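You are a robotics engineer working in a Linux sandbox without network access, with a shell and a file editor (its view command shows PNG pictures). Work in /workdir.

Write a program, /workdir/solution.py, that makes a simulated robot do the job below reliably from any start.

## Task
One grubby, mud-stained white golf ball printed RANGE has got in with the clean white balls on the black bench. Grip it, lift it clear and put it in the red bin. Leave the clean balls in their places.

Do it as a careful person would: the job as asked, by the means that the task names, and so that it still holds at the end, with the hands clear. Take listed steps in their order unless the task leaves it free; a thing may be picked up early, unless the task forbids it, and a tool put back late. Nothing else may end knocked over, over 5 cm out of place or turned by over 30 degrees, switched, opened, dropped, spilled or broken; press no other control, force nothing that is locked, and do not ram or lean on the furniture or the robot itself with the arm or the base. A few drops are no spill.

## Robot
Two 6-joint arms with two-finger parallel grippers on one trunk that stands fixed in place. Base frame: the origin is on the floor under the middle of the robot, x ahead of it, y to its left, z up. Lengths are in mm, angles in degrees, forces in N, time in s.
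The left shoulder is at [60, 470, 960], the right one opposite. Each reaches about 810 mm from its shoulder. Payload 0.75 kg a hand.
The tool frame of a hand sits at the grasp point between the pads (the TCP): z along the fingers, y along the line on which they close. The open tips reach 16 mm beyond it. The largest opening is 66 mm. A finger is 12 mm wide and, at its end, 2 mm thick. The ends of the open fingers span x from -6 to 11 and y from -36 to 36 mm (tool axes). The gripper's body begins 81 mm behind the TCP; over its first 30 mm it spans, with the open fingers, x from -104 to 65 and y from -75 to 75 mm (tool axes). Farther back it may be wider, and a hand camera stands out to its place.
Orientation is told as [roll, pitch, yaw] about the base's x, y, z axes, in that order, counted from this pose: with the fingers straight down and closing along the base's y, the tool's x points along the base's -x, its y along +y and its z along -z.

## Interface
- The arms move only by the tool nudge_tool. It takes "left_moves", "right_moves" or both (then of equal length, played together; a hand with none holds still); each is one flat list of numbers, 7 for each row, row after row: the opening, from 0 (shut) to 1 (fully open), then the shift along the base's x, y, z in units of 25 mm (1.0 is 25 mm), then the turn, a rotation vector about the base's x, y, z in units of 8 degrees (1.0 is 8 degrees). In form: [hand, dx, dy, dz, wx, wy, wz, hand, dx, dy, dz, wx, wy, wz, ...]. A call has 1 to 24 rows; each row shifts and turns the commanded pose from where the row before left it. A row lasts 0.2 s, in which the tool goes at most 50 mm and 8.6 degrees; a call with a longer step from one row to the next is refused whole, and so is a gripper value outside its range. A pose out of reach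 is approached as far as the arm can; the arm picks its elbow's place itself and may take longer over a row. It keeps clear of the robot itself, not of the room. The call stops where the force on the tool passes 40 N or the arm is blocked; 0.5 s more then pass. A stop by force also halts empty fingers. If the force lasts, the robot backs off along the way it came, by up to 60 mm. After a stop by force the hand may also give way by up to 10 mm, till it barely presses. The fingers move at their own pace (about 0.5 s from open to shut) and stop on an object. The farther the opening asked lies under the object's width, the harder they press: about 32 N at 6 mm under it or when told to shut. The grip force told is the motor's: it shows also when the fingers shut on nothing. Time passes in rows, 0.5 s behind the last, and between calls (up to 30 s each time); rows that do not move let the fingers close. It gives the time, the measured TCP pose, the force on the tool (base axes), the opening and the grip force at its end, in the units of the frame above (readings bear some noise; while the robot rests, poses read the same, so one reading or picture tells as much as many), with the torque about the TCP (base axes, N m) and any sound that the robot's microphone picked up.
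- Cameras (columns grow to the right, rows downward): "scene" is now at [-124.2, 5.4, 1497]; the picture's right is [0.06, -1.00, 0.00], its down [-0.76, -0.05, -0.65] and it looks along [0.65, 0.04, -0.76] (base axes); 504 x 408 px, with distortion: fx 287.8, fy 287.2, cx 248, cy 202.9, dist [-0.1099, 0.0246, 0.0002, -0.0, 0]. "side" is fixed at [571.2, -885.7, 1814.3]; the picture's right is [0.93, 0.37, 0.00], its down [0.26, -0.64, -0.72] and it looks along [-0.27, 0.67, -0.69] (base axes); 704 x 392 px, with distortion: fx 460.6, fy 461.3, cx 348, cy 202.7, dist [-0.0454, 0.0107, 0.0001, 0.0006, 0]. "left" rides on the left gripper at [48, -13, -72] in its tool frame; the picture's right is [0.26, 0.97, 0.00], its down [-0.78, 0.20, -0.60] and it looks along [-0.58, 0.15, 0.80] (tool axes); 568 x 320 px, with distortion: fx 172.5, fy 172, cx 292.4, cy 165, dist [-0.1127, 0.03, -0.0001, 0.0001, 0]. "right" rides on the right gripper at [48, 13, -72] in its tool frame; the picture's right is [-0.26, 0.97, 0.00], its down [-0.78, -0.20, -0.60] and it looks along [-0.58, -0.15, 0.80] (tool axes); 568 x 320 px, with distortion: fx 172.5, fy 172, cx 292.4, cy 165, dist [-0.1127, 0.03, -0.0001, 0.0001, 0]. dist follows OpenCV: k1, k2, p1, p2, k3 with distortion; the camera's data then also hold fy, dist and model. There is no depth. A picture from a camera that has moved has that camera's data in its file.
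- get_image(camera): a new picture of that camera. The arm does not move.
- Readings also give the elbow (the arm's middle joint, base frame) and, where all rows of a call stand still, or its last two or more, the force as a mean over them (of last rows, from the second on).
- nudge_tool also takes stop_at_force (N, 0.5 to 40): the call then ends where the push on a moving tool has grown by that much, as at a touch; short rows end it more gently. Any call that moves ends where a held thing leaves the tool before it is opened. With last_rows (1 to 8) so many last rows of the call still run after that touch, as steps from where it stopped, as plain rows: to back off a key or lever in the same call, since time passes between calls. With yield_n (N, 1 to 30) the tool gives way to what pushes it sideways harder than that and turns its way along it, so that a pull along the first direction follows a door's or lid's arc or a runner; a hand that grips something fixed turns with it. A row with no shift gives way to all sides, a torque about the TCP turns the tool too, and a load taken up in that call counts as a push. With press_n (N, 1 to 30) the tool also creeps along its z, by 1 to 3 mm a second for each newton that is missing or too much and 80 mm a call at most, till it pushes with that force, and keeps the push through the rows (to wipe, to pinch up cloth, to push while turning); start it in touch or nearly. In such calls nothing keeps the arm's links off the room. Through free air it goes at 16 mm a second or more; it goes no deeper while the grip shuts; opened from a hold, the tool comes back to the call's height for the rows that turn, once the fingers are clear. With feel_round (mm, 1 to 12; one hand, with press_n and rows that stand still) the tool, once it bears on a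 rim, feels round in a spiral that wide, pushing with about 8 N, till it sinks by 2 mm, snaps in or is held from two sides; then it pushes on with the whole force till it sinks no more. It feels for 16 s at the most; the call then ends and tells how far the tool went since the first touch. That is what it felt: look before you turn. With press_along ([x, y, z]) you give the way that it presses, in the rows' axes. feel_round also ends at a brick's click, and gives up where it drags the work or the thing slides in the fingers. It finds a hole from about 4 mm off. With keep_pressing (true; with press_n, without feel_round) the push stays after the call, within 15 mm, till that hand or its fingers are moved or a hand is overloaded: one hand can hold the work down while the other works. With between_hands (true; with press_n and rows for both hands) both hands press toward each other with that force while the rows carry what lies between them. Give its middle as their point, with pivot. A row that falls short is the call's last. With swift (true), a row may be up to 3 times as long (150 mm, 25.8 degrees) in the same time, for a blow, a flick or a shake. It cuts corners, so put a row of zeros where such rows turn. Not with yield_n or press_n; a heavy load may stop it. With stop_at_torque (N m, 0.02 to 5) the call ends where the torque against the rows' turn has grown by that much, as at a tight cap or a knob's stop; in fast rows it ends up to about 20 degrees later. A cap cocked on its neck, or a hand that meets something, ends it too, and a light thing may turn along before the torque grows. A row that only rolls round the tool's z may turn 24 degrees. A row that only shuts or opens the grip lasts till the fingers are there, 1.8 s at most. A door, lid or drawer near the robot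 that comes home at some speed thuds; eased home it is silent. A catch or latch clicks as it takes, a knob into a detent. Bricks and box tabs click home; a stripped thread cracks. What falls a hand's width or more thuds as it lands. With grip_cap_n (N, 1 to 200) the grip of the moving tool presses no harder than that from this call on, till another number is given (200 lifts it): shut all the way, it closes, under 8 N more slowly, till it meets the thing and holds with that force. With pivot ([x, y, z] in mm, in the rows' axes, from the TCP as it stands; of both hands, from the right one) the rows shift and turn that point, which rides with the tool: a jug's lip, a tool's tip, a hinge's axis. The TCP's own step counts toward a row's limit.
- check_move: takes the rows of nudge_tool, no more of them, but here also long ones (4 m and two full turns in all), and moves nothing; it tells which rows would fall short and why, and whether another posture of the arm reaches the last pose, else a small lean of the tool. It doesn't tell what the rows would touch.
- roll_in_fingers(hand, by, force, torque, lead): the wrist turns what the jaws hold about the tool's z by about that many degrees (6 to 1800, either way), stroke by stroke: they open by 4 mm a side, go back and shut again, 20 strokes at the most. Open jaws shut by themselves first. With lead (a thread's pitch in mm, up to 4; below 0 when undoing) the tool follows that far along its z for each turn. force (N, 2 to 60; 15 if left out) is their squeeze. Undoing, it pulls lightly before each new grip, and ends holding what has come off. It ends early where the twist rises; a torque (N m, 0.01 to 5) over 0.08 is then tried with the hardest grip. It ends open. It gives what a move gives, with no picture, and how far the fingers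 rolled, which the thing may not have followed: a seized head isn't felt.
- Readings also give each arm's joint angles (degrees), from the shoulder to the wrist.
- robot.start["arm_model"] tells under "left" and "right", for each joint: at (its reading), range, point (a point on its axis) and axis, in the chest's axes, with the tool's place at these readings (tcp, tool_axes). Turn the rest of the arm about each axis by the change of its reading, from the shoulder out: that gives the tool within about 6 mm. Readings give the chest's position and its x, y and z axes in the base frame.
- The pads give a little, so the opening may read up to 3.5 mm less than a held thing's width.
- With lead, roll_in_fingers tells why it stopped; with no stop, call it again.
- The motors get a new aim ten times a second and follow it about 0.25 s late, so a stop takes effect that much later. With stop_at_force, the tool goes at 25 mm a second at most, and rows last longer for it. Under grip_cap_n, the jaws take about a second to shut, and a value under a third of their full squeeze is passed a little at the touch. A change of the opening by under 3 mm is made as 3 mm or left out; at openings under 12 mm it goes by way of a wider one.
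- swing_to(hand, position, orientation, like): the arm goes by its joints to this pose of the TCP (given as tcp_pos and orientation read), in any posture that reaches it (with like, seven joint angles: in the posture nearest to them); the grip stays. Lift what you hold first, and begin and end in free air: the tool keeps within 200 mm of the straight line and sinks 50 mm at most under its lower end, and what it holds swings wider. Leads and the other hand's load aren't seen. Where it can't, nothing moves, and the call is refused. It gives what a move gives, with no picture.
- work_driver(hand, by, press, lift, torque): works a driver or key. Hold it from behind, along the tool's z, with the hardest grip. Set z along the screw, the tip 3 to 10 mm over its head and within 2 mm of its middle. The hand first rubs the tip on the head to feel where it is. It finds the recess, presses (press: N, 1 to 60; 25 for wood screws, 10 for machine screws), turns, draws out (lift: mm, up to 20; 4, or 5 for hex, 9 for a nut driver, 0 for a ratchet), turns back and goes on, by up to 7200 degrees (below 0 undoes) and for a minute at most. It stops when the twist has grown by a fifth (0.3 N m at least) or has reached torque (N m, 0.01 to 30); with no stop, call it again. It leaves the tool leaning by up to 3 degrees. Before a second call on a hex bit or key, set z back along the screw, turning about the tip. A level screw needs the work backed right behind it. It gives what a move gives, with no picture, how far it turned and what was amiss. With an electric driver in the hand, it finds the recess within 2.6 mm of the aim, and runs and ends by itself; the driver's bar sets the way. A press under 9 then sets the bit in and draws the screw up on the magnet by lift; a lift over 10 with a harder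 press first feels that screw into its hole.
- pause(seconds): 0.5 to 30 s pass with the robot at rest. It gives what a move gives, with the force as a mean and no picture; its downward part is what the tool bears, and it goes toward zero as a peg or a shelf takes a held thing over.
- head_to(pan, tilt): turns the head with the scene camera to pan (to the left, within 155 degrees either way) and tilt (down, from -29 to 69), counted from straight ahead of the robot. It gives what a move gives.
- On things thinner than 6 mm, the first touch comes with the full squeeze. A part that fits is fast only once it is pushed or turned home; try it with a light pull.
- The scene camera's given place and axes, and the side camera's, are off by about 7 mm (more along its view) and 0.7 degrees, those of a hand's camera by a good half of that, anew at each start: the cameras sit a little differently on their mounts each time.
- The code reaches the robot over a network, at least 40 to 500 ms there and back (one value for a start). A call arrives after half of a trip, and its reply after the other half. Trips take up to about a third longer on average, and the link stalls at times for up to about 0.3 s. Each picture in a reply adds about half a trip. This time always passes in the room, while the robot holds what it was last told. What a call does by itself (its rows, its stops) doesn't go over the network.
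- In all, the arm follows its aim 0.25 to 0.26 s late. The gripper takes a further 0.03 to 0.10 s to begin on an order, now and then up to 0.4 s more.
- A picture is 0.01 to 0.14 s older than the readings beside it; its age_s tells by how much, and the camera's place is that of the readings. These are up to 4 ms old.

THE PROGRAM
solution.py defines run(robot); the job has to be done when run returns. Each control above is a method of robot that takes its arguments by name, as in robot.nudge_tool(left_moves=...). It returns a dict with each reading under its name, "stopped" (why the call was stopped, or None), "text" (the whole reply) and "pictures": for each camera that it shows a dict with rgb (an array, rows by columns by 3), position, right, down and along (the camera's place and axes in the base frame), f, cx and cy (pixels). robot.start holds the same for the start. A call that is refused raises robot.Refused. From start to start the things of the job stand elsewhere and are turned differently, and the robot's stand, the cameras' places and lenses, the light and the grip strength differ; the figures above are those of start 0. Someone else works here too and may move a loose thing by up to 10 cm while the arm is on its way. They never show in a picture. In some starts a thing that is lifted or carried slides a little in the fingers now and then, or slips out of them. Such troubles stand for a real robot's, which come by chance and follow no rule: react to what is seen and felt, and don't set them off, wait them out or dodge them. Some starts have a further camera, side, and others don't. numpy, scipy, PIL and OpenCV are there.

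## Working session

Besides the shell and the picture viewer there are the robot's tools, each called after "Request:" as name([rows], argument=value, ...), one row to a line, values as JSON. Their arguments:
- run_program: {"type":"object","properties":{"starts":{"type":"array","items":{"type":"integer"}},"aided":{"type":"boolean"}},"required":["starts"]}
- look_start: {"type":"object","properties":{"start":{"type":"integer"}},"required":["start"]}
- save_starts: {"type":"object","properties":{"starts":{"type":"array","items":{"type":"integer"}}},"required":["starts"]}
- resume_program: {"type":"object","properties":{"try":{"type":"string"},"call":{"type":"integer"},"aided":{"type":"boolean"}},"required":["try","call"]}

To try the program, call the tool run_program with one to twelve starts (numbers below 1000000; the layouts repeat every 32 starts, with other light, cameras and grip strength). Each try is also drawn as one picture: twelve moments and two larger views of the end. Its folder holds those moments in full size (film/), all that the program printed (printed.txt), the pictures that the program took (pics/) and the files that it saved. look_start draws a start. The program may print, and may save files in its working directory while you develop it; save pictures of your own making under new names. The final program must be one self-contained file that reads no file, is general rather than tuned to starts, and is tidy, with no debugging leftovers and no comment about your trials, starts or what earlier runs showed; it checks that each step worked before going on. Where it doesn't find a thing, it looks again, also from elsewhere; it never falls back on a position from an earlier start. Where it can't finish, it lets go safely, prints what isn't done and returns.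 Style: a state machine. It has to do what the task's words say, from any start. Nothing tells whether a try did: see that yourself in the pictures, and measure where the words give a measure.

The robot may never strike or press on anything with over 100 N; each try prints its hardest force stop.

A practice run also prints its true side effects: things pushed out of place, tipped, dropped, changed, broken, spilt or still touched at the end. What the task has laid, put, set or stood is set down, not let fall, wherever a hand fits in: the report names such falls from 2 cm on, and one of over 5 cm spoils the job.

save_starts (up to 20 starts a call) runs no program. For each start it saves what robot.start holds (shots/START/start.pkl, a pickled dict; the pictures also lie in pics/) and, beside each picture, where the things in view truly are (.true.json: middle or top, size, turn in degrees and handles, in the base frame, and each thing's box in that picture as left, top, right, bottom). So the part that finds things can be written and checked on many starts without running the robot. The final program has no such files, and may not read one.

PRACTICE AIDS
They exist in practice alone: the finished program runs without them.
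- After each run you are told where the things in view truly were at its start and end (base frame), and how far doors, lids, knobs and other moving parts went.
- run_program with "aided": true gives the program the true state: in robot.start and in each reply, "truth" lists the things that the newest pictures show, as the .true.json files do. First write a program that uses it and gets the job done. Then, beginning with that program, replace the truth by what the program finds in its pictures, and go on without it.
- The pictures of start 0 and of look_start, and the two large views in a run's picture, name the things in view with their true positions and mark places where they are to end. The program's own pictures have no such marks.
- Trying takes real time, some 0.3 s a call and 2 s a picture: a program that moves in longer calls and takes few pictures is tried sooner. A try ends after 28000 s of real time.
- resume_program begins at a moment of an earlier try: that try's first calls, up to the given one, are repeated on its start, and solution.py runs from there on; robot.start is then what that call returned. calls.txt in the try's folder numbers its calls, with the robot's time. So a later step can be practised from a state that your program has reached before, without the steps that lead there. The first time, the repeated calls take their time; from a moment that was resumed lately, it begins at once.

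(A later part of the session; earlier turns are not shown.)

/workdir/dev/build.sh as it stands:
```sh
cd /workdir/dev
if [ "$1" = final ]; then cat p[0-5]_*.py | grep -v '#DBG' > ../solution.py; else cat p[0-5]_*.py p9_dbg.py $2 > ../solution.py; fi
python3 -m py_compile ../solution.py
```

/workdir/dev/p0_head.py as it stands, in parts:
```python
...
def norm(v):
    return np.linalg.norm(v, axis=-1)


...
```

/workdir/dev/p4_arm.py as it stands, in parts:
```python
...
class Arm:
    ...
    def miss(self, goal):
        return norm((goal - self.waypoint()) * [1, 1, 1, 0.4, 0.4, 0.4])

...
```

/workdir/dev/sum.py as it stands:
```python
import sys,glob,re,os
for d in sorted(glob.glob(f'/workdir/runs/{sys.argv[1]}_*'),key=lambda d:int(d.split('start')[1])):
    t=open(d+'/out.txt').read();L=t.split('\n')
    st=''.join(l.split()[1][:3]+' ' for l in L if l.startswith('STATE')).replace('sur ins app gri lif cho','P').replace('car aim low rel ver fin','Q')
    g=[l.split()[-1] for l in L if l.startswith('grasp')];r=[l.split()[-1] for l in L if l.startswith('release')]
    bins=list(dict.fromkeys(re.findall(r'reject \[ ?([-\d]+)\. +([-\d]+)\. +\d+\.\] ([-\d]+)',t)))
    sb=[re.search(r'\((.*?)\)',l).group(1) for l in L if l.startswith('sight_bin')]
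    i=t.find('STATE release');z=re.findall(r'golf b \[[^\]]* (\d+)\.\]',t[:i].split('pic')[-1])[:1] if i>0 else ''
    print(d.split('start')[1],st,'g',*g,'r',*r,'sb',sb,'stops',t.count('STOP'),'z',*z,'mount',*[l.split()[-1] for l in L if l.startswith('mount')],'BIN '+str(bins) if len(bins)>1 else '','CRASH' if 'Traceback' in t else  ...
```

Request:
run_program(starts=[13,45,33,43,44,35,37,38,39,40,42,46], aided=true)

```text
start 13: the program ran to its end; ended at 229 s after 133 calls; force stops 16, the hardest at 40 N; side effects: none; picture: runs/013_start13/film.png
truly, at the start (base frame, mm): golf ball middle [611.0, -158.0, 945.0], turned 92.0 degrees; reject bin middle [647.0, 70.0, 962.0], turned 90.0 degrees; golf ball middle [611.0, 486.0, 945.0], turned 41.0 degrees; golf ball middle [611.0, -466.0, 945.0], turned 119.0 degrees; golf ball middle [611.0, 435.0, 945.0], turned -161.0 degrees; golf ball middle [611.0, -517.0, 945.0], turned -130.0 degrees; golf ball middle [611.0, -415.0, 945.0], turned 5.0 degrees; golf ball middle [611.0, 537.0, 945.0], turned -124.0 degrees; golf ball middle [611.0, 383.0, 945.0], turned -79.0 degrees; golf ball middle [611.0, -569.0, 945.0], turned 88.0 degrees; golf ball middle [611.0, -363.0, 945.0], turned -52.0 degrees; golf ball middle [611.0, 589.0, 945.0], turned 48.0 degrees; golf ball middle [611.0, -620.0, 945.0], turned 103.0 degrees; golf ball middle [611.0, -312.0, 945.0], turned 159.0 degrees; golf ball middle [611.0, 640.0, 945.0], turned 90.0 degrees; golf ball middle [662.0, 486.0, 945.0], turned 142.0 degrees
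truly, at the end (base frame, mm): golf ball middle [681.0, 50.0, 925.0], turned 102.0 degrees; reject bin middle [647.0, 70.0, 962.0], turned 90.0 degrees; golf ball middle [611.0, 486.0, 945.0], turned 41.0 degrees; golf ball middle [611.0, 435.0, 945.0], turned -161.0 degrees; golf ball middle [611.0, 537.0, 945.0], turned -124.0 degrees; golf ball middle [611.0, 383.0, 945.0], turned -79.0 degrees; golf ball middle [611.0, -466.0, 945.0], turned 119.0 degrees; golf ball middle [611.0, -517.0, 945.0], turned -130.0 degrees; golf ball middle [611.0, -415.0, 945.0], turned 5.0 degrees; golf ball middle [611.0, 589.0, 945.0], turned 48.0 degrees; golf ball middle [611.0, -569.0, 945.0], turned 88.0 degrees; golf ball middle [611.0, -363.0, 945.0], turned -52.0 degrees; golf ball middle [611.0, 640.0, 945.0], turned 90.0 degrees; golf ball middle [611.0, -620.0, 945.0], turned 103.0 degrees; golf ball middle [662.0, 486.0, 945.0], turned 142.0 degrees; golf ball middle [611.0, -312.0, 945.0], turned 159.0 degrees
Done: the stained ball lies in the red bin.

start 45: the program ran to its end; ended at 185 s after 116 calls; force stops 10, the hardest at 40 N; side effects: none; picture: runs/013_start45/film.png
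truly, at the start (base frame, mm): golf ball middle [611.0, -158.0, 945.0], turned 92.0 degrees; reject bin middle [647.0, 70.0, 962.0], turned 90.0 degrees; golf ball middle [611.0, 486.0, 945.0], turned 41.0 degrees; golf ball middle [611.0, -466.0, 945.0], turned 119.0 degrees; golf ball middle [611.0, 435.0, 945.0], turned -161.0 degrees; golf ball middle [611.0, -517.0, 945.0], turned -130.0 degrees; golf ball middle [611.0, -415.0, 945.0], turned 5.0 degrees; golf ball middle [611.0, 537.0, 945.0], turned -124.0 degrees; golf ball middle [611.0, 383.0, 945.0], turned -79.0 degrees; golf ball middle [611.0, -569.0, 945.0], turned 88.0 degrees; golf ball middle [611.0, -363.0, 945.0], turned -52.0 degrees; golf ball middle [611.0, 589.0, 945.0], turned 48.0 degrees; golf ball middle [611.0, -620.0, 945.0], turned 103.0 degrees; golf ball middle [611.0, -312.0, 945.0], turned 159.0 degrees; golf ball middle [611.0, 640.0, 945.0], turned 90.0 degrees; golf ball middle [662.0, 486.0, 945.0], turned 142.0 degrees
truly, at the end (base frame, mm): golf ball middle [682.0, 44.0, 925.0], turned 134.0 degrees; reject bin middle [647.0, 70.0, 962.0], turned 90.0 degrees; golf ball middle [611.0, -466.0, 945.0], turned 119.0 degrees; golf ball middle [611.0, -517.0, 945.0], turned -130.0 degrees; golf ball middle [611.0, -415.0, 945.0], turned 5.0 degrees; golf ball middle [611.0, 486.0, 945.0], turned 41.0 degrees; golf ball middle [611.0, 435.0, 945.0], turned -161.0 degrees; golf ball middle [611.0, -569.0, 945.0], turned 88.0 degrees; golf ball middle [611.0, 537.0, 945.0], turned -124.0 degrees; golf ball middle [611.0, -363.0, 945.0], turned -52.0 degrees; golf ball middle [611.0, 383.0, 945.0], turned -79.0 degrees; golf ball middle [611.0, 589.0, 945.0], turned 48.0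 degrees; golf ball middle [611.0, -620.0, 945.0], turned 103.0 degrees; golf ball middle [611.0, -312.0, 945.0], turned 159.0 degrees; golf ball middle [611.0, 640.0, 945.0], turned 90.0 degrees; golf ball middle [662.0, -466.0, 945.0], turned 27.0 degrees
Done: the stained ball lies in the red bin.

start 33: the program ran to its end; ended at 153 s after 88 calls; force stops 0; side effects: none; picture: runs/013_start33/film.png
truly, at the start (base frame, mm): golf ball middle [661.0, -208.0, 945.0], turned 92.0 degrees; reject bin middle [572.0, 80.0, 962.0], turned -87.0 degrees; golf ball middle [661.0, -465.0, 945.0], turned 5.0 degrees; golf ball middle [661.0, 487.0, 945.0], turned -124.0 degrees; golf ball middle [661.0, 436.0, 945.0], turned 41.0 degrees; golf ball middle [661.0, -516.0, 945.0], turned 119.0 degrees; golf ball middle [661.0, -413.0, 945.0], turned -52.0 degrees; golf ball middle [661.0, 539.0, 945.0], turned 48.0 degrees; golf ball middle [661.0, 385.0, 945.0], turned -161.0 degrees; golf ball middle [661.0, -567.0, 945.0], turned -130.0 degrees; golf ball middle [661.0, -362.0, 945.0], turned 159.0 degrees; golf ball middle [661.0, 590.0, 945.0], turned 90.0 degrees; golf ball middle [661.0, 333.0, 945.0], turned -79.0 degrees; golf ball middle [661.0, -619.0, 945.0], turned 88.0 degrees; golf ball middle [661.0, -311.0, 945.0], turned 146.0 degrees
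truly, at the end (base frame, mm): golf ball middle [563.0, 62.0, 925.0], turned 138.0 degrees; reject bin middle [571.0, 81.0, 963.0], turned -87.0 degrees; golf ball middle [661.0, 487.0, 945.0], turned -124.0 degrees; golf ball middle [661.0, -465.0, 945.0], turned 5.0 degrees; golf ball middle [661.0, 436.0, 945.0], turned 41.0 degrees; golf ball middle [661.0, -516.0, 945.0], turned 119.0 degrees; golf ball middle [661.0, 539.0, 945.0], turned 48.0 degrees; golf ball middle [661.0, -413.0, 945.0], turned -52.0 degrees; golf ball middle [661.0, 385.0, 945.0], turned -161.0 degrees; golf ball middle [661.0, -567.0, 945.0], turned -130.0 degrees; golf ball middle [661.0, 590.0, 945.0], turned 90.0 degrees
Done: the stained ball lies in the red bin.

start 43: the program ran to its end; ended at 144 s after 87 calls; force stops 0; side effects: none; picture: runs/013_start43/film.png
truly, at the start (base frame, mm): golf ball middle [611.0, -208.0, 945.0], turned 92.0 degrees; reject bin middle [523.0, 144.0, 962.0], turned -122.0 degrees; golf ball middle [611.0, -465.0, 945.0], turned 5.0 degrees; golf ball middle [611.0, 487.0, 945.0], turned -124.0 degrees; golf ball middle [611.0, 436.0, 945.0], turned 41.0 degrees; golf ball middle [611.0, -516.0, 945.0], turned 119.0 degrees; golf ball middle [611.0, -413.0, 945.0], turned -52.0 degrees; golf ball middle [611.0, 539.0, 945.0], turned 48.0 degrees; golf ball middle [611.0, 385.0, 945.0], turned -161.0 degrees; golf ball middle [611.0, -567.0, 945.0], turned -130.0 degrees; golf ball middle [611.0, -362.0, 945.0], turned 159.0 degrees; golf ball middle [611.0, 590.0, 945.0], turned 90.0 degrees; golf ball middle [611.0, 333.0, 945.0], turned -79.0 degrees; golf ball middle [611.0, -619.0, 945.0], turned 88.0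 degrees; golf ball middle [611.0, -311.0, 945.0], turned 146.0 degrees; golf ball middle [611.0, 642.0, 945.0], turned -77.0 degrees
truly, at the end (base frame, mm): golf ball middle [478.0, 139.0, 925.0], turned 74.0 degrees; reject bin middle [523.0, 144.0, 963.0], turned -122.0 degrees; golf ball middle [611.0, -465.0, 945.0], turned 5.0 degrees; golf ball middle [611.0, 487.0, 945.0], turned -124.0 degrees; golf ball middle [611.0, -516.0, 945.0], turned 119.0 degrees; golf ball middle [611.0, 436.0, 945.0], turned 41.0 degrees; golf ball middle [611.0, -413.0, 945.0], turned -52.0 degrees; golf ball middle [611.0, 539.0, 945.0], turned 48.0 degrees; golf ball middle [611.0, 385.0, 945.0], turned -161.0 degrees; golf ball middle [611.0, -567.0, 945.0], turned -130.0 degrees; golf ball middle [611.0, -362.0, 945.0], turned 159.0 degrees; golf ball middle [611.0, 590.0, 945.0], turned 90.0 degrees; golf ball middle [611.0, 333.0, 945.0], turned -79.0 degrees; golf ball middle [611.0, -619.0, 945.0], turned 88.0 degrees; golf ball middle [611.0, -311.0, 945.0], turned 146.0 degrees; golf ball middle [611.0, 642.0, 945.0], turned -77.0 degrees
Done: the stained ball lies in the red bin.

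start 44: the program ran to its end; ended at 150 s after 85 calls; force stops 0; side effects: none; picture: runs/013_start44/film.png
truly, at the start (base frame, mm): golf ball middle [661.0, -308.0, 945.0], turned 92.0 degrees; reject bin middle [472.0, 61.0, 962.0], turned -59.0 degrees; golf ball middle [661.0, 490.0, 945.0], turned 90.0 degrees; golf ball middle [661.0, 439.0, 945.0], turned 48.0 degrees; golf ball middle [661.0, 542.0, 945.0], turned -77.0 degrees; golf ball middle [661.0, 387.0, 945.0], turned -124.0 degrees; golf ball middle [661.0, 593.0, 945.0], turned -55.0 degrees; golf ball middle [661.0, 336.0, 945.0], turned 41.0 degrees
truly, at the end (base frame, mm): golf ball middle [451.0, 66.0, 925.0], turned -146.0 degrees; reject bin middle [472.0, 61.0, 962.0], turned -59.0 degrees; golf ball middle [661.0, 490.0, 945.0], turned 90.0 degrees; golf ball middle [661.0, 439.0, 945.0], turned 48.0 degrees; golf ball middle [661.0, 542.0, 945.0], turned -77.0 degrees; golf ball middle [661.0, 387.0, 945.0], turned -124.0 degrees; golf ball middle [661.0, -462.0, 945.0], turned 159.0 degrees; golf ball middle [661.0, -513.0, 945.0], turned -52.0 degrees; golf ball middle [661.0, 593.0, 945.0], turned -55.0 degrees; golf ball middle [661.0, -411.0, 945.0], turned 146.0 degrees; golf ball middle [661.0, 336.0, 945.0], turned 41.0 degrees; golf ball middle [661.0, -565.0, 945.0], turned 5.0 degrees; golf ball middle [661.0, -359.0, 945.0], turned -128.0 degrees
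Done: the stained ball lies in the red bin.

start 35: the program ran to its end; ended at 136 s after 85 calls; force stops 0; side effects: none; picture: runs/013_start35/film.png
truly, at the start (base frame, mm): golf ball middle [661.0, -158.0, 945.0], turned 92.0 degrees; reject bin middle [497.0, 79.0, 962.0], turned 44.0 degrees; golf ball middle [661.0, -466.0, 945.0], turned 119.0 degrees; golf ball middle [661.0, 486.0, 945.0], turned 41.0 degrees; golf ball middle [661.0, 435.0, 945.0], turned -161.0 degrees; golf ball middle [661.0, -517.0, 945.0], turned -130.0 degrees; golf ball middle [661.0, -415.0, 945.0], turned 5.0 degrees; golf ball middle [661.0, 537.0, 945.0], turned -124.0 degrees; golf ball middle [661.0, 383.0, 945.0], turned -79.0 degrees; golf ball middle [661.0, -569.0, 945.0], turned 88.0 degrees; golf ball middle [661.0, -363.0, 945.0], turned -52.0 degrees; golf ball middle [661.0, 589.0, 945.0], turned 48.0 degrees; golf ball middle [661.0, -620.0, 945.0], turned 103.0 degrees; golf ball middle [661.0, -312.0, 945.0], turned 159.0 degrees
truly, at the end (base frame, mm): golf ball middle [492.0, 40.0, 925.0], turned 70.0 degrees; reject bin middle [497.0, 79.0, 962.0], turned 44.0 degrees; golf ball middle [661.0, 486.0, 945.0], turned 41.0 degrees; golf ball middle [661.0, 435.0, 945.0], turned -161.0 degrees; golf ball middle [661.0, -466.0, 945.0], turned 119.0 degrees; golf ball middle [661.0, -517.0, 945.0], turned -130.0 degrees; golf ball middle [661.0, 537.0, 945.0], turned -124.0 degrees; golf ball middle [661.0, -415.0, 945.0], turned 5.0 degrees; golf ball middle [661.0, 383.0, 945.0], turned -79.0 degrees; golf ball middle [661.0, -569.0, 945.0], turned 88.0 degrees
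Done: the stained ball lies in the red bin.

start 37: the program ran to its end; ended at 114 s after 74 calls; force stops 0; side effects: none; picture: runs/013_start37/film.png
truly, at the start (base frame, mm): golf ball middle [611.0, -158.0, 945.0], turned 92.0 degrees; reject bin middle [494.0, 22.0, 962.0], turned -53.0 degrees; golf ball middle [611.0, 486.0, 945.0], turned 41.0 degrees; golf ball middle [611.0, 435.0, 945.0], turned -161.0 degrees; golf ball middle [611.0, 537.0, 945.0], turned -124.0 degrees; golf ball middle [611.0, 383.0, 945.0], turned -79.0 degrees; golf ball middle [611.0, 589.0, 945.0], turned 48.0 degrees; golf ball middle [611.0, 640.0, 945.0], turned 90.0 degrees; golf ball middle [611.0, -209.0, 945.0], turned -128.0 degrees; golf ball middle [662.0, 486.0, 945.0], turned 142.0 degrees; golf ball middle [611.0, -261.0, 945.0], turned 146.0 degrees; golf ball middle [662.0, 435.0, 945.0], turned 140.0 degrees; golf ball middle [662.0, 537.0, 945.0], turned 46.0 degrees; golf ball middle [662.0, 383.0, 945.0], turned -163.0 degrees; golf ball middle [611.0, -312.0, 945.0], turned 159.0 degrees; golf ball middle [611.0, 692.0, 945.0], turned -77.0 degrees
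truly, at the end (base frame, mm): golf ball middle [477.0, 19.0, 925.0], turned 137.0 degrees; reject bin middle [494.0, 22.0, 963.0], turned -53.0 degrees; golf ball middle [611.0, 486.0, 945.0], turned 41.0 degrees; golf ball middle [611.0, 435.0, 945.0], turned -161.0 degrees; golf ball middle [611.0, 537.0, 945.0], turned -124.0 degrees; golf ball middle [611.0, 383.0, 945.0], turned -79.0 degrees; golf ball middle [611.0, 589.0, 945.0], turned 48.0 degrees; golf ball middle [611.0, -466.0, 945.0], turned 119.0 degrees; golf ball middle [611.0, -517.0, 945.0], turned -130.0 degrees; golf ball middle [611.0, -415.0, 945.0], turned 5.0 degrees; golf ball middle [611.0, -569.0, 945.0], turned 88.0 degrees; golf ball middle [611.0, -363.0, 945.0], turned -52.0 degrees; golf ball middle [611.0, 640.0, 945.0], turned 90.0 degrees; golf ball middle [662.0, 486.0, 945.0], turned 142.0 degrees; golf ball middle [662.0, 435.0, 945.0], turned 140.0 degrees; golf ball middle [611.0, -620.0, 945.0], turned 103.0 degrees
Done: the stained ball lies in the red bin.

start 38: the program ran to its end; ended at 152 s after 92 calls; force stops 0; side effects: none; picture: runs/013_start38/film.png
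truly, at the start (base frame, mm): golf ball middle [611.0, -158.0, 945.0], turned 92.0 degrees; reject bin middle [530.0, 86.0, 962.0], turned 29.0 degrees; golf ball middle [611.0, -466.0, 945.0], turned 119.0 degrees; golf ball middle [611.0, 486.0, 945.0], turned 41.0 degrees; golf ball middle [611.0, 435.0, 945.0], turned -161.0 degrees; golf ball middle [611.0, -517.0, 945.0], turned -130.0 degrees; golf ball middle [611.0, -415.0, 945.0], turned 5.0 degrees; golf ball middle [611.0, 537.0, 945.0], turned -124.0 degrees; golf ball middle [611.0, 383.0, 945.0], turned -79.0 degrees; golf ball middle [611.0, -569.0, 945.0], turned 88.0 degrees; golf ball middle [611.0, -363.0, 945.0], turned -52.0 degrees; golf ball middle [611.0, 589.0, 945.0], turned 48.0 degrees; golf ball middle [611.0, -620.0, 945.0], turned 103.0 degrees; golf ball middle [611.0, -312.0, 945.0], turned 159.0 degrees; golf ball middle [611.0, 640.0, 945.0], turned 90.0 degrees; golf ball middle [662.0, -466.0, 945.0], turned 27.0 degrees
truly, at the end (base frame, mm): golf ball middle [533.0, 63.0, 925.0], turned 81.0 degrees; reject bin middle [530.0, 86.0, 963.0], turned 29.0 degrees; golf ball middle [611.0, -466.0, 945.0], turned 119.0 degrees; golf ball middle [611.0, -517.0, 945.0], turned -130.0 degrees; golf ball middle [611.0, 486.0, 945.0], turned 41.0 degrees; golf ball middle [611.0, -415.0, 945.0], turned 5.0 degrees; golf ball middle [611.0, 435.0, 945.0], turned -161.0 degrees; golf ball middle [611.0, 537.0, 945.0], turned -124.0 degrees; golf ball middle [611.0, -569.0, 945.0], turned 88.0 degrees; golf ball middle [611.0, 383.0, 945.0], turned -79.0 degrees; golf ball middle [611.0, -363.0, 945.0], turned -52.0 degrees; golf ball middle [611.0, 589.0, 945.0], turned 48.0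 degrees; golf ball middle [611.0, -620.0, 945.0], turned 103.0 degrees; golf ball middle [611.0, -312.0, 945.0], turned 159.0 degrees; golf ball middle [611.0, 640.0, 945.0], turned 90.0 degrees; golf ball middle [662.0, -466.0, 945.0], turned 27.0 degrees
Done: the stained ball lies in the red bin.

start 39: the program ran to its end; ended at 133 s after 85 calls; force stops 0; side effects: none; picture: runs/013_start39/film.png
truly, at the start (base frame, mm): golf ball middle [611.0, -158.0, 945.0], turned 92.0 degrees; reject bin middle [533.0, 107.0, 962.0], turned 33.0 degrees; golf ball middle [611.0, 486.0, 945.0], turned 41.0 degrees; golf ball middle [611.0, -466.0, 945.0], turned 119.0 degrees; golf ball middle [611.0, 435.0, 945.0], turned -161.0 degrees; golf ball middle [611.0, -517.0, 945.0], turned -130.0 degrees; golf ball middle [611.0, -415.0, 945.0], turned 5.0 degrees; golf ball middle [611.0, 537.0, 945.0], turned -124.0 degrees; golf ball middle [611.0, 383.0, 945.0], turned -79.0 degrees; golf ball middle [611.0, -569.0, 945.0], turned 88.0 degrees; golf ball middle [611.0, -363.0, 945.0], turned -52.0 degrees; golf ball middle [611.0, 589.0, 945.0], turned 48.0 degrees; golf ball middle [611.0, -620.0, 945.0], turned 103.0 degrees; golf ball middle [611.0, -312.0, 945.0], turned 159.0 degrees; golf ball middle [611.0, 640.0, 945.0], turned 90.0 degrees; golf ball middle [662.0, -466.0, 945.0], turned 27.0 degrees
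truly, at the end (base frame, mm): golf ball middle [538.0, 88.0, 925.0], turned 83.0 degrees; reject bin middle [533.0, 107.0, 963.0], turned 33.0 degrees; golf ball middle [611.0, -466.0, 945.0], turned 119.0 degrees; golf ball middle [611.0, 486.0, 945.0], turned 41.0 degrees; golf ball middle [611.0, 435.0, 945.0], turned -161.0 degrees; golf ball middle [611.0, -517.0, 945.0], turned -130.0 degrees; golf ball middle [611.0, -415.0, 945.0], turned 5.0 degrees; golf ball middle [611.0, 537.0, 945.0], turned -124.0 degrees; golf ball middle [611.0, 383.0, 945.0], turned -79.0 degrees; golf ball middle [611.0, -569.0, 945.0], turned 88.0 degrees; golf ball middle [611.0, -363.0, 945.0], turned -52.0 degrees; golf ball middle [611.0, 589.0, 945.0], turned 48.0 degrees; golf ball middle [611.0, -620.0, 945.0], turned 103.0 degrees; golf ball middle [611.0, -312.0, 945.0], turned 159.0 degrees; golf ball middle [611.0, 640.0, 945.0], turned 90.0 degrees; golf ball middle [662.0, 486.0, 945.0], turned 142.0 degrees
Done: the stained ball lies in the red bin.

start 40: the program ran to its end; ended at 141 s after 77 calls; force stops 0; side effects: none; picture: runs/013_start40/film.png
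truly, at the start (base frame, mm): golf ball middle [611.0, -258.0, 945.0], turned 92.0 degrees; reject bin middle [511.0, 28.0, 962.0], turned 4.0 degrees; golf ball middle [611.0, 489.0, 945.0], turned 48.0 degrees; golf ball middle [611.0, 437.0, 945.0], turned -124.0 degrees; golf ball middle [611.0, 540.0, 945.0], turned 90.0 degrees; golf ball middle [611.0, 386.0, 945.0], turned 41.0 degrees; golf ball middle [611.0, 592.0, 945.0], turned -77.0 degrees; golf ball middle [611.0, 335.0, 945.0], turned -161.0 degrees; golf ball middle [611.0, 643.0, 945.0], turned -55.0 degrees; golf ball middle [662.0, 489.0, 945.0], turned -170.0 degrees; golf ball middle [611.0, 283.0, 945.0], turned -79.0 degrees; golf ball middle [662.0, 437.0, 945.0], turned 46.0 degrees; golf ball middle [611.0, -309.0, 945.0], turned -128.0 degrees; golf ball middle [662.0, 540.0, 945.0], turned -139.0 degrees; golf ball middle [662.0, 386.0, 945.0], turned 142.0 degrees; golf ball middle [662.0, 592.0, 945.0], turned 27.0 degrees
truly, at the end (base frame, mm): golf ball middle [547.0, 7.0, 925.0], turned 12.0 degrees; reject bin middle [511.0, 27.0, 963.0], turned 4.0 degrees; golf ball middle [611.0, 489.0, 945.0], turned 48.0 degrees; golf ball middle [611.0, 437.0, 945.0], turned -124.0 degrees; golf ball middle [611.0, 540.0, 945.0], turned 90.0 degrees; golf ball middle [611.0, 386.0, 945.0], turned 41.0 degrees; golf ball middle [611.0, -463.0, 945.0], turned -52.0 degrees; golf ball middle [611.0, -515.0, 945.0], turned 5.0 degrees; golf ball middle [611.0, -412.0, 945.0], turned 159.0 degrees; golf ball middle [611.0, 592.0, 945.0], turned -77.0 degrees; golf ball middle [611.0, -566.0, 945.0], turned 119.0 degrees; golf ball middle [611.0, 335.0, 945.0], turned -161.0 degrees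; golf ball middle [611.0, -361.0, 945.0], turned 146.0 degrees; golf ball middle [611.0, -617.0, 945.0], turned -130.0 degrees; golf ball middle [611.0, 643.0, 945.0], turned -55.0 degrees; golf ball middle [662.0, 489.0, 945.0], turned -170.0 degrees
Done: the stained ball lies in the red bin.

start 42: the program ran to its end; ended at 139 s after 92 calls; force stops 0; side effects: none; picture: runs/013_start42/film.png
truly, at the start (base frame, mm): golf ball middle [611.0, -158.0, 945.0], turned 92.0 degrees; reject bin middle [482.0, 109.0, 962.0], turned -109.0 degrees; golf ball middle [611.0, -466.0, 945.0], turned 119.0 degrees; golf ball middle [611.0, 486.0, 945.0], turned 41.0 degrees; golf ball middle [611.0, 435.0, 945.0], turned -161.0 degrees; golf ball middle [611.0, -517.0, 945.0], turned -130.0 degrees; golf ball middle [611.0, -415.0, 945.0], turned 5.0 degrees; golf ball middle [611.0, 537.0, 945.0], turned -124.0 degrees; golf ball middle [611.0, 383.0, 945.0], turned -79.0 degrees; golf ball middle [611.0, -569.0, 945.0], turned 88.0 degrees; golf ball middle [611.0, -363.0, 945.0], turned -52.0 degrees; golf ball middle [611.0, 589.0, 945.0], turned 48.0 degrees; golf ball middle [611.0, -620.0, 945.0], turned 103.0 degrees; golf ball middle [611.0, -312.0, 945.0], turned 159.0 degrees; golf ball middle [611.0, 640.0, 945.0], turned 90.0 degrees; golf ball middle [662.0, -466.0, 945.0], turned 27.0 degrees
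truly, at the end (base frame, mm): golf ball middle [451.0, 90.0, 925.0], turned 85.0 degrees; reject bin middle [482.0, 109.0, 963.0], turned -109.0 degrees; golf ball middle [611.0, 486.0, 945.0], turned 41.0 degrees; golf ball middle [611.0, 435.0, 945.0], turned -161.0 degrees; golf ball middle [611.0, 537.0, 945.0], turned -124.0 degrees; golf ball middle [611.0, -466.0, 945.0], turned 119.0 degrees; golf ball middle [611.0, -517.0, 945.0], turned -130.0 degrees; golf ball middle [611.0, -415.0, 945.0], turned 5.0 degrees; golf ball middle [611.0, 383.0, 945.0], turned -79.0 degrees; golf ball middle [611.0, 589.0, 945.0], turned 48.0 degrees; golf ball middle [611.0, -569.0, 945.0], turned 88.0 degrees; golf ball middle [611.0, -363.0, 945.0], turned -52.0 degrees; golf ball middle [611.0, -620.0, 945.0], turned 103.0 degrees; golf ball middle [611.0, 640.0, 945.0], turned 90.0 degrees; golf ball middle [611.0, -312.0, 945.0], turned 159.0 degrees; golf ball middle [662.0, 486.0, 945.0], turned 142.0 degrees
Done: the stained ball lies in the red bin.

start 46: the program ran to its end; ended at 131 s after 87 calls; force stops 0; side effects: none; picture: runs/013_start46/film.png
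truly, at the start (base frame, mm): golf ball middle [611.0, -158.0, 945.0], turned 92.0 degrees; reject bin middle [509.0, 135.0, 962.0], turned 8.0 degrees; golf ball middle [611.0, -466.0, 945.0], turned 119.0 degrees; golf ball middle [611.0, 486.0, 945.0], turned 41.0 degrees; golf ball middle [611.0, 435.0, 945.0], turned -161.0 degrees; golf ball middle [611.0, -517.0, 945.0], turned -130.0 degrees; golf ball middle [611.0, -415.0, 945.0], turned 5.0 degrees; golf ball middle [611.0, 537.0, 945.0], turned -124.0 degrees; golf ball middle [611.0, 383.0, 945.0], turned -79.0 degrees; golf ball middle [611.0, -569.0, 945.0], turned 88.0 degrees; golf ball middle [611.0, -363.0, 945.0], turned -52.0 degrees; golf ball middle [611.0, 589.0, 945.0], turned 48.0 degrees; golf ball middle [611.0, -620.0, 945.0], turned 103.0 degrees; golf ball middle [611.0, -312.0, 945.0], turned 159.0 degrees; golf ball middle [611.0, 640.0, 945.0], turned 90.0 degrees; golf ball middle [662.0, -466.0, 945.0], turned 27.0 degrees
truly, at the end (base frame, mm): golf ball middle [537.0, 143.0, 925.0], turned -163.0 degrees; reject bin middle [509.0, 135.0, 963.0], turned 8.0 degrees; golf ball middle [611.0, -466.0, 945.0], turned 119.0 degrees; golf ball middle [611.0, 486.0, 945.0], turned 41.0 degrees; golf ball middle [611.0, 435.0, 945.0], turned -161.0 degrees; golf ball middle [611.0, -517.0, 945.0], turned -130.0 degrees; golf ball middle [611.0, -415.0, 945.0], turned 5.0 degrees; golf ball middle [611.0, 537.0, 945.0], turned -124.0 degrees; golf ball middle [611.0, 383.0, 945.0], turned -79.0 degrees; golf ball middle [611.0, -569.0, 945.0], turned 88.0 degrees; golf ball middle [611.0, -363.0, 945.0], turned -52.0 degrees; golf ball middle [611.0, 589.0, 945.0], turned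 48.0 degrees; golf ball middle [611.0, -620.0, 945.0], turned 103.0 degrees; golf ball middle [611.0, -312.0, 945.0], turned 159.0 degrees; golf ball middle [611.0, 640.0, 945.0], turned 90.0 degrees; golf ball middle [662.0, 486.0, 945.0], turned 142.0 degrees
Done: the stained ball lies in the red bin.
```

```bash
cd /workdir && python3 dev/sum.py 013; sed -n '/STATE carry/,$p' runs/013_start13/out.txt | grep -v "pic\|_bin" | sed 's/the force on the tool.*/STOP/; s/the left tool met.*/STOP/' | grep -v '^STOP' | grep -v "open " | cut -c1-165 | head -60
```

```text
13 P han Q  g 2.22 r -10.14 sb ['0.97 0.80', '0.98'] stops 16 z 936 mount 0.90 0.94  
33 P han Q  g 2.13 r 10.57 sb ['0.90 0.63', '0.89'] stops 0 z 925 mount 0.95 0.89 BIN [('572', '80', '-87'), ('571', '81', '-87')] 
35 P han Q  g 0.87 r 12.39 sb ['0.94 0.79', '0.99'] stops 0 z 927 mount 0.90 0.91  
37 P Q  g 1.95 r 10.47 sb ['0.86 0.37', '0.77'] stops 0 z 926 mount 0.91  
38 P han Q  g 2.72 r 11.03 sb ['0.97 0.79', '0.96'] stops 0 z 925 mount 0.95 0.91  
39 P han Q  g 3.83 r 12.06 sb ['0.77 0.61', '0.92'] stops 0 z 925 mount 0.93 0.96  
40 P Q  g 4.50 r 5.42 sb ['0.95 0.72', '0.89'] stops 0 z 938 mount 0.95 BIN [('511', '28', '4'), ('511', '27', '4')] 
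42 P han Q  g 2.35 r 13.39 sb ['0.95 0.58', '0.99'] stops 0 z 925 mount 0.92 0.96  
43 P han Q  g 4.56 r 13.44 sb ['0.95 0.54', '0.87'] stops 0 z 926 mount 0.93 0.83 0.83 0.86  
44 P Q  g 4.59 r 9.12 sb ['0.97 0.78', '0.88'] stops 0 z 930 mount 0.98  
45 P han Q  g 4.36 r 0.74 sb ['0.90 0.76', '0.99'] stops 10 z 925 mount 0.93 0.76 0.82 0.83 0.84  
46 P han Q  g 3.16 r 12.51 sb ['0.88 0.54', '0.98'] stops 0 z 929 mount 0.94 0.90  
STATE carry
#54 l t 99.10 [ 509.1 170.5 1145.6 39.1 -26.1 -66.4] err [ 3.7 -5.4 -13.9 -3.2 0.6 -1.2] F [ 18.4 -12.7 7.8] w 40.8 
#55 l t 100.40 [ 509.1 170.5 1145.6 39.1 -26.1 -66.4] err [1.3 2.4 0.7 0.4 0.3 0.1] F [ 16.7 -11.9 8.5] w 40.8 
ball_near (([ 4.4 -0.6 6.6] [-0.6 -0.5 0.2] 0.78 0.22 74.40))
STATE aim
release [ 669.3 31.2 1081.3 50.9 -46.9 -74.7] [668.4 34.5 942. 39.9 -31.5 -74.7] -10.14
#59 l t 109.00 [ 669.3 31.2 1081.3 50.9 -46.9 -74.7] err [-6.6 5.1 8.6 0.7 -0.8 -0. ] F [-27.3 15.8 -6. ] w 40.8 
STATE lower
#62 l t 112.10 [ 672.8 36.8 1075.9 50.5 -46.3 -74.7] err [-1.2 -2.7 1.8 0.1 -0.3 -0.1] F [-28.4 17.1 -7.7] w 40.8 
#63 l t 113.70 [ 672.7 37. 1063.8 49.5 -44.9 -74.7] err [ 0.6 -1.4 3. 0.4 -0.5 -0. ] F [-9.9 5.5 -0.3] w 40.8 
#64 l t 115.20 [ 672.7 37.3 1052.8 48.7 -43.7 -74.7] err [-0.4 0.9 -2. -0.1 0.3 -0. ] F [ 5.9 -3.2 4.7] w 40.8 
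#65 l t 116.80 [ 672.6 37.7 1036.7 47.4 -41.9 -74.7] err [-0.2 3. 2.7 0.5 -0. 0.1] F [ 3.5 -0.9 4.9] w 40.8 
#66 l t 118.30 [ 672.5 37.9 1025.4 46.5 -40.7 -74.7] err [-0.1 1.7 -5.8 -0.8 0.3 0.1] F [-29.5 17.6 -5.6] w 40.8 
#67 l t 120.00 [ 672.4 38.4 1005.5 44.9 -38.5 -74.7] err [ 0.6 -1.3 0.7 0.1 -0.3 -0.3] F [-28.6 19.5 -5.3] w 40.8 
#68 l t 121.50 [672.3 38.7 992.2 43.9 -37. -74.7] err [ 0.3 -0.3 0.5 0. 0.1 0.2] F [-29.5 20.3 -4.9] w 40.8 
#69 l t 123.10 [672.2 39. 978.8 42.8 -35.5 -74.7] err [ 0.1 0.3 -0.7 -0.1 0.3 0. ] F [-29.3 20.8 -6. ] w 40.8 
#70 l t 124.70 [672.1 39.4 964.1 41.7 -33.9 -74.7] err [-0.3 -0.5 1.1 0.1 -0.2 -0.1] F [-27.3 19.6 -3.7] w 40.8 
#71 l t 126.20 [672. 39.7 951.2 40.6 -32.5 -74.7] err [-1.1 1.9 0.2 -0.2 0.3 0.3] F [-29.7 22.7 -3.7] w 40.8 
#72 l t 127.80 [671.9 39.9 942.2 39.9 -31.5 -74.7] err [-0.8 -0.8 -0.7 0.1 -0.4 -0.2] F [-29.1 18.5 -3.2] w 40.8 
STATE release
STATE verify
#75 l t 132.30 [672. 39.5 956.6 41.1 -33.1 -74.7] err [ -0.5 -1.9 -15.8 -0.9 0.8 -0.1] F [ 22.8 -15.5 3. ] w 52.1 
#76 l t 133.90 [672. 39.6 954.9 40.9 -32.9 -74.7] err [ -0.8 -0.7 -13.5 -0.9 0.8 0.2] F [-7.5 4.9 -7.4] w 51.8 
#78 l t 137.30 [672. 39.6 955.4 41. -32.9 -74.7] err [ 1.4 0.3 0.5 -0. -0.1 -0.2] F [-4.3 2.1 1.2] w 51.8 
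#80 l t 140.50 [672.1 39.2 969.9 42.1 -34.5 -74.7] err [ 0.3 0.1 -27.6 -1.6 1.4 0.2] F [-20.8 14.5 -3.6] w 51.8 
#81 l t 142.20 [672. 39.5 956.2 41. -33. -74.7] err [ 1.3 -0.3 2.6 0.1 -0.5 -0.2] F [-26.8 17.8 -3.7] w 51.8 
#83 l t 145.40 [672.1 39.2 972.9 42.4 -34.9 -74.7] err [ 0.4 0.7 -28. -1.6 1.7 0.2] F [-21. 14.9 -4.8] w 51.8 
#84 l t 147.00 [672.1 39.5 958.8 41.2 -33.3 -74.7] err [ 1.3 -0.3 4.4 0.3 -0.1 -0. ] F [-28.7 20. -3.9] w 51.8 
#86 l t 150.30 [672.2 39.1 977.2 42.7 -35.3 -74.7] err [ -0. -0.6 -30.9 -1.6 2. 0.5] F [ 1.4 -0.4 2.4] w 51.8 
#87 l t 151.90 [672.1 39.4 960.4 41.4 -33.5 -74.7] err [ 0.5 -1. -2.5 -0.1 -0.2 0.2] F [-23.6 15.6 -4.5] w 51.8 
#89 l t 155.30 [672.1 39.2 971.9 42.3 -34.7 -74.7] err [ 0.5 -0.9 -20.1 -1. 1.2 -0. ] F [-20.7 14.6 -3.1] w 51.8 
#90 l t 156.80 [672.1 39.3 965.8 41.8 -34.1 -74.7] err [ -0.4 -0.7 -13.3 -1. 0.5 -0.1] F [-13.9 8.9 -5.5] w 51.8 
#91 l t 158.40 [672.1 39.3 966.6 41.9 -34.2 -74.7] err [ 2.6 -1.8 0.4 0.4 -0.1 0.2] F [ 25. -17.8 2.6] w 51.8 
#93 l t 161.50 [672.2 39. 981. 43. -35.8 -74.7] err [ 0.8 -0.6 -10.4 -0.8 1.2 0.2] F [-26.7 17.7 -2.7] w 51.8 
#94 l t 163.10 [672.2 38.9 984. 43.2 -36.1 -74.7] err [ 0.3 -1.6 -30.4 -1.4 1.5 0.3] F [ 31.3 -22. -0.2] w 51.8 
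#96 l t 166.20 [672.1 39.3 967.7 41.9 -34.3 -74.7] err [ -0.5 -1.6 -10.6 -0.3 -0.2 0.2] F [-19.8 14.1 -2.4] w 51.8 
#97 l t 167.80 [672.1 39.2 971.1 42.2 -34.7 -74.7] err [ 0.5 -2.4 -0.9 -0.1 -0.4 -0. ] F [-23.9 16.4 -4.5] w 51.8 
#99 l t 171.10 [672.2 38.9 984. 43.2 -36.1 -74.7] err [ 0.8 -0.3 -21.2 -1.3 1.5 0.2] F [-22.2 14.6 -3.3] w 51.8 
ball_near (([33.3 -5.3 23.4] [ 8.2 10.2 6. ] 0.88 0.11 68.45))
#101 l t 174.50 [673. 38.4 976.8 43. -36. -74.5] err [ 0.1 -1.6 -20.4 -1.1 0.9 0.2] F [ 24.8 -17.5 0.9] w 51.8 
#102 l t 176.10 [673. 38.5 970.5 42.5 -35.4 -74.5] err [ -1.1 -0.5 -11.8 -1. 0.6 0.1] F [-0.6 -0.3 -8.1] w 51.8 
#104 l t 179.60 [673. 38.5 972.7 42.7 -35.6 -74.5] err [ 1.6 -0.1 4.3 0.7 -0.1 -0. ] F [-13. 9.6 -4.3] w 51.8 
#105 l t 181.20 [673. 38.2 991. 44.1 -37.5 -74.5] err [ 0.6 -2. -17.9 -1.2 0.9 -0. ] F [ 4.6 -4. -5.2] w 51.8 
#107 l t 184.30 [673. 38.2 987.1 43.8 -37.1 -74.5] err [-0.1 -0.6 -6.2 -0.5 0.3 0. ] F [-20.7 14.6 -4.5] w 51.8 
#108 l t 185.90 [673. 38.1 994.9 44.4 -37.9 -74.5] err [ 0.7 -1.9 -7.8 -0.4 0.4 0.1] F [-19.6 11.9 -5.2] w 51.8 
#109 l t 187.50 [ 672.9 38. 1001.2 44.9 -38.6 -74.6] err [ 2.4 -1.1 -17.4 -0.8 0.8 0.3] F [ 32.2 -20.9 1. ] w 51.8 
#111 l t 190.40 [672.9 38. 997.8 44.6 -38.2 -74.6] err [ 1.4 -0.5 -11.4 -0.5 0.6 0.3] F [-18.8 13.1 -4.5] w 51.8 
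#112 l t 192.00 [ 672.9 38. 1000.4 44.8 -38.5 -74.6] err [ 2.1 -0.2 -11.9 -0.5 0.7 0. ] F [ 7.3 -5.4 -0.8] w 51.8 
#114 l t 195.60 [ 672.9 38. 1002.5 45. -38.7 -74.6] err [ 0.4 -2.5 -12.2 -1.2 0.1 -0.4] F [-17.6 12.1 -4.7] w 51.8 
#115 l t 197.30 [ 672.9 37.9 1004.4 45.1 -38.9 -74.6] err [ 1. -1.5 -18.8 -1.2 0.9 0.1] F [ 25. -16.8 0.4] w 51.8 
#117 l t 200.90 [672.9 38. 999.6 44.7 -38.4 -74.6] err [ 1.9 0.2 -2.3 0.3 0.2 0.1] F [-21.2 12.5 -5.3] w 51.8 
#118 l t 202.40 [ 672.9 37.8 1011.3 45.6 -39.6 -74.6] err [ 1.9 -1. -23.7 -0.9 1.1 0.5] F [ 32.9 -21.6 1.8] w 51.8 
#119 l t 204.00 [ 672.9 38. 1001.6 44.9 -38.6 -74.6] err [-0.9 -0.6 -4.4 -0.8 -0.1 -0.4] F [-1.4 0. -8.6] w 51.8 
#120 l t 205.60 [ 672.9 37.8 1011.1 45.6 -39.6 -74.6] err [ 2.1 -0.3 4.7 0.4 0.3 0.2] F [-4.5 2.7 -7.8] w 51.8 
#122 l t 208.60 [ 672.9 37.5 1029.9 47. -41.5 -74.6] err [ 1.3 -0.2 1. -0.2 0.5 -0.5] F [-26.7 17.5 -5.7] w 51.8 
#123 l t 210.20 [ 672.9 37.3 1044.9 48.2 -43.1 -74.6] err [ 2.2 -1.9 -30.5 -1.3 1.6 0.5] F [ 31.2 -19.6 2.4] w 51.8 
#124 l t 211.80 [ 672.9 37.5 1028.4 46.9 -41.4 -74.6] err [ 0.7 -0.5 -9.1 -0.5 0.7 0.2] F [ 3.9 -2.2 -8.2] w 51.8 
#126 l t 215.70 [ 672.9 37.4 1033.3 47.3 -41.9 -74.6] err [ 0.4 -3.2 8.7 -0.1 -0.8 -0.4] F [-20.3 12.3 -6. ] w 51.8 
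#128 l t 219.20 [ 672.9 37.1 1056.1 49. -44.3 -74.6] err [ 1.5 -3.5 -24.4 -1.6 1.4 0. ] F [-17.2 12.8 -5.2] w 51.8 
#129 l t 221.00 [ 672.8 36.6 1081.5 50.9 -46.9 -74.7] err [ 3.9 -1.4 -28.8 -1.7 1.7 0.2] F [ 2.9 -0.4 -7.6] w 51.8 
```

```bash
cd /workdir && python3 - <<'E'
import glob,pickle,os,numpy as np
for d in sorted(glob.glob('runs/*')):
    fs=glob.glob(d+'/*.pkl')
    B=[]
    def walk(o):
        if isinstance(o,dict):
            for t in o.get('truth',[]) or []:
                if 'bin' in t['name']: B.append((o.get('t'),np.array(t['centre'][:2])))
        elif isinstance(o,(list,tuple)):
            for x in o: walk(x)
    for f in fs: walk(pickle.load(open(f,'rb')))
    J=[(a[0],b[0],a[1],b[1]) for a,b in zip(B,B[1:]) if np.linalg.norm(a[1]-b[1])>12]
    if J: print(d,J[:3])
E
```

```text
runs/005_start12 [(None, 23.2, array([472.,  61.]), array([471., -17.]))]
runs/010_start33 [(122.3, 123.8, array([568.,  76.]), array([543.,  55.])), (189.1, 190.7, array([537.,  58.]), array([524.,  56.]))]
runs/011_start13 [(191.1, 195.7, array([646.,  71.]), array([639.,  85.]))]
```

```bash
cd /workdir && sh dev/build.sh final && awk 'length>100{print FILENAME":"FNR": "$0}' solution.py; python3 -m pyflakes solution.py 2>&1 | head; python3 - <<'E'
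import ast,collections,re
src=open('solution.py').read();T=ast.parse(src)
names=[t.id for n in T.body if isinstance(n,ast.Assign) for x in n.targets for t in ast.walk(x) if isinstance(t,ast.Name)]+[n.name for n in ast.walk(T) if isinstance(n,(ast.FunctionDef,ast.ClassDef))]
print([n for n in names if len(re.findall(r'\b'+n+r'\b',src))<2])
st=collections.Counter((n.attr,type(n.ctx).__name__) for n in ast.walk(T) if isinstance(n,ast.Attribute))
print([a for a,c in st if c=='Store' and (a,'Load') not in st])
for f in ast.walk(T):
    if isinstance(f,ast.FunctionDef):
        S={n.id for n in ast.walk(f) if isinstance(n,ast.Name) and isinstance(n.ctx,ast.Store)}|{a.arg for a in f.args.args}
        L={n.id for n in ast.walk(f) if isinstance(n,ast.Name) and isinstance(n.ctx,ast.Load)}
        if S-L-{'_','self'}: print(f.name,S-L)
E
```

```text
solution.py:392:             if len(cells) >= 4 and np.ptp(cells[:, :2], axis=0).min() > 0 and grid.axes[2, 2] > 0.98]
solution.py:531:                         for guess, _ in sorted(guesses, key=lambda g: -g[1])[:3]), key=lambda g: g[1])
solution.py:539:             norm(pose.place - known.place) < 15 and abs(pose.axes[:, 0] @ known.axes[:, 0]) > 0.99)):
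solution.py:569:                    ((low, inner), (high, inner), (low, outer), (high, outer), ((low + high) / 2, outer))]
solution.py:636:     beyond = [norm(waypoints[:, 3:5]) - 68, np.abs(waypoints[:, 5] - bearing(arm.side, wrist)) - 125]
solution.py:1176:                 places = np.mgrid[360:481:40, -160:361:40, 0:1].reshape(3, -1).T + (BENCH_Z + BALL_R) * UP
solution.py:1177:                 room = np.minimum(norm(places - self.bin.place), 260) - norm(places - SHOULDER[arm.side]) / 2
python3.13: No module named pyflakes
['__matmul__']
['light']
```

```bash
cd /workdir && python3 - <<'E'
import glob,re,numpy as np,collections
M=collections.defaultdict(list);O=collections.defaultdict(list);D=collections.defaultdict(list);miss=collections.Counter()
for d in sorted(glob.glob('runs/01[0-3]*/out.txt')):
    k=0
    for l in open(d):
        if l.startswith('STATE'): st=l.split()[1];k=0
        if l.startswith('ball_near'):
            S=re.findall(r'\(\[([^\]]*)\] \[([^\]]*)\] ([-\d.]+) ([-\d.]+) ([-\d.]+)\)',l);key=(st,k);k+=1
            if not S: miss[key]+=1;continue
            M[key].append((float(S[0][3]),d.split('/')[1][1:].replace('start','')));O[key]+=[float(s[3]) for s in S[1:]];D[key].append(np.linalg.norm(np.array(S[0][1].split(),float)))
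for k in M: print(k,len(M[k]),'miss',miss[k],sorted(M[k])[:4],'others',sorted(O[k])[-3:],'off',np.round(sorted(D[k])[-3:]))
E
```

```text
('approach', 0) 44 miss 0 [(0.13, '10_44'), (0.13, '11_44'), (0.13, '13_44'), (0.18, '12_0')] others [0.02] off [6. 7. 7.]
('approach', 1) 44 miss 0 [(0.12, '13_44'), (0.14, '11_44'), (0.15, '10_44'), (0.16, '10_16')] others [] off [4. 5. 5.]
('approach', 2) 44 miss 0 [(0.14, '11_44'), (0.15, '10_44'), (0.16, '13_44'), (0.2, '10_15')] others [] off [2. 2. 5.]
('approach', 3) 44 miss 0 [(0.09, '13_44'), (0.13, '11_44'), (0.14, '10_44'), (0.18, '10_16')] others [] off [5. 5. 6.]
('lift', 0) 43 miss 0 [(0.11, '10_44'), (0.11, '11_44'), (0.14, '13_44'), (0.2, '12_14')] others [] off [6. 6. 7.]
('hand_over', 0) 31 miss 1 [(0.03, '10_44'), (0.04, '12_4'), (0.06, '11_44'), (0.13, '10_4')] others [0.1, 0.11, 0.11] off [25. 25. 26.]
('hand_over', 1) 31 miss 0 [(0.04, '12_4'), (0.05, '10_44'), (0.06, '11_44'), (0.13, '10_4')] others [] off [ 5.  6. 17.]
('hand_over', 2) 31 miss 0 [(0.06, '12_4'), (0.11, '11_44'), (0.13, '10_44'), (0.13, '11_19')] others [] off [4. 4. 4.]
('hand_over', 3) 31 miss 0 [(0.1, '12_4'), (0.13, '10_44'), (0.15, '10_19'), (0.15, '11_44')] others [] off [3. 4. 4.]
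('carry', 0) 40 miss 0 [(0.13, '12_4'), (0.17, '13_39'), (0.18, '11_44'), (0.18, '12_2')] others [] off [3. 6. 6.]
('verify', 0) 37 miss 1 [(0.05, '11_2'), (0.05, '11_41'), (0.05, '12_4'), (0.05, '13_38')] others [] off [13. 14. 24.]
```

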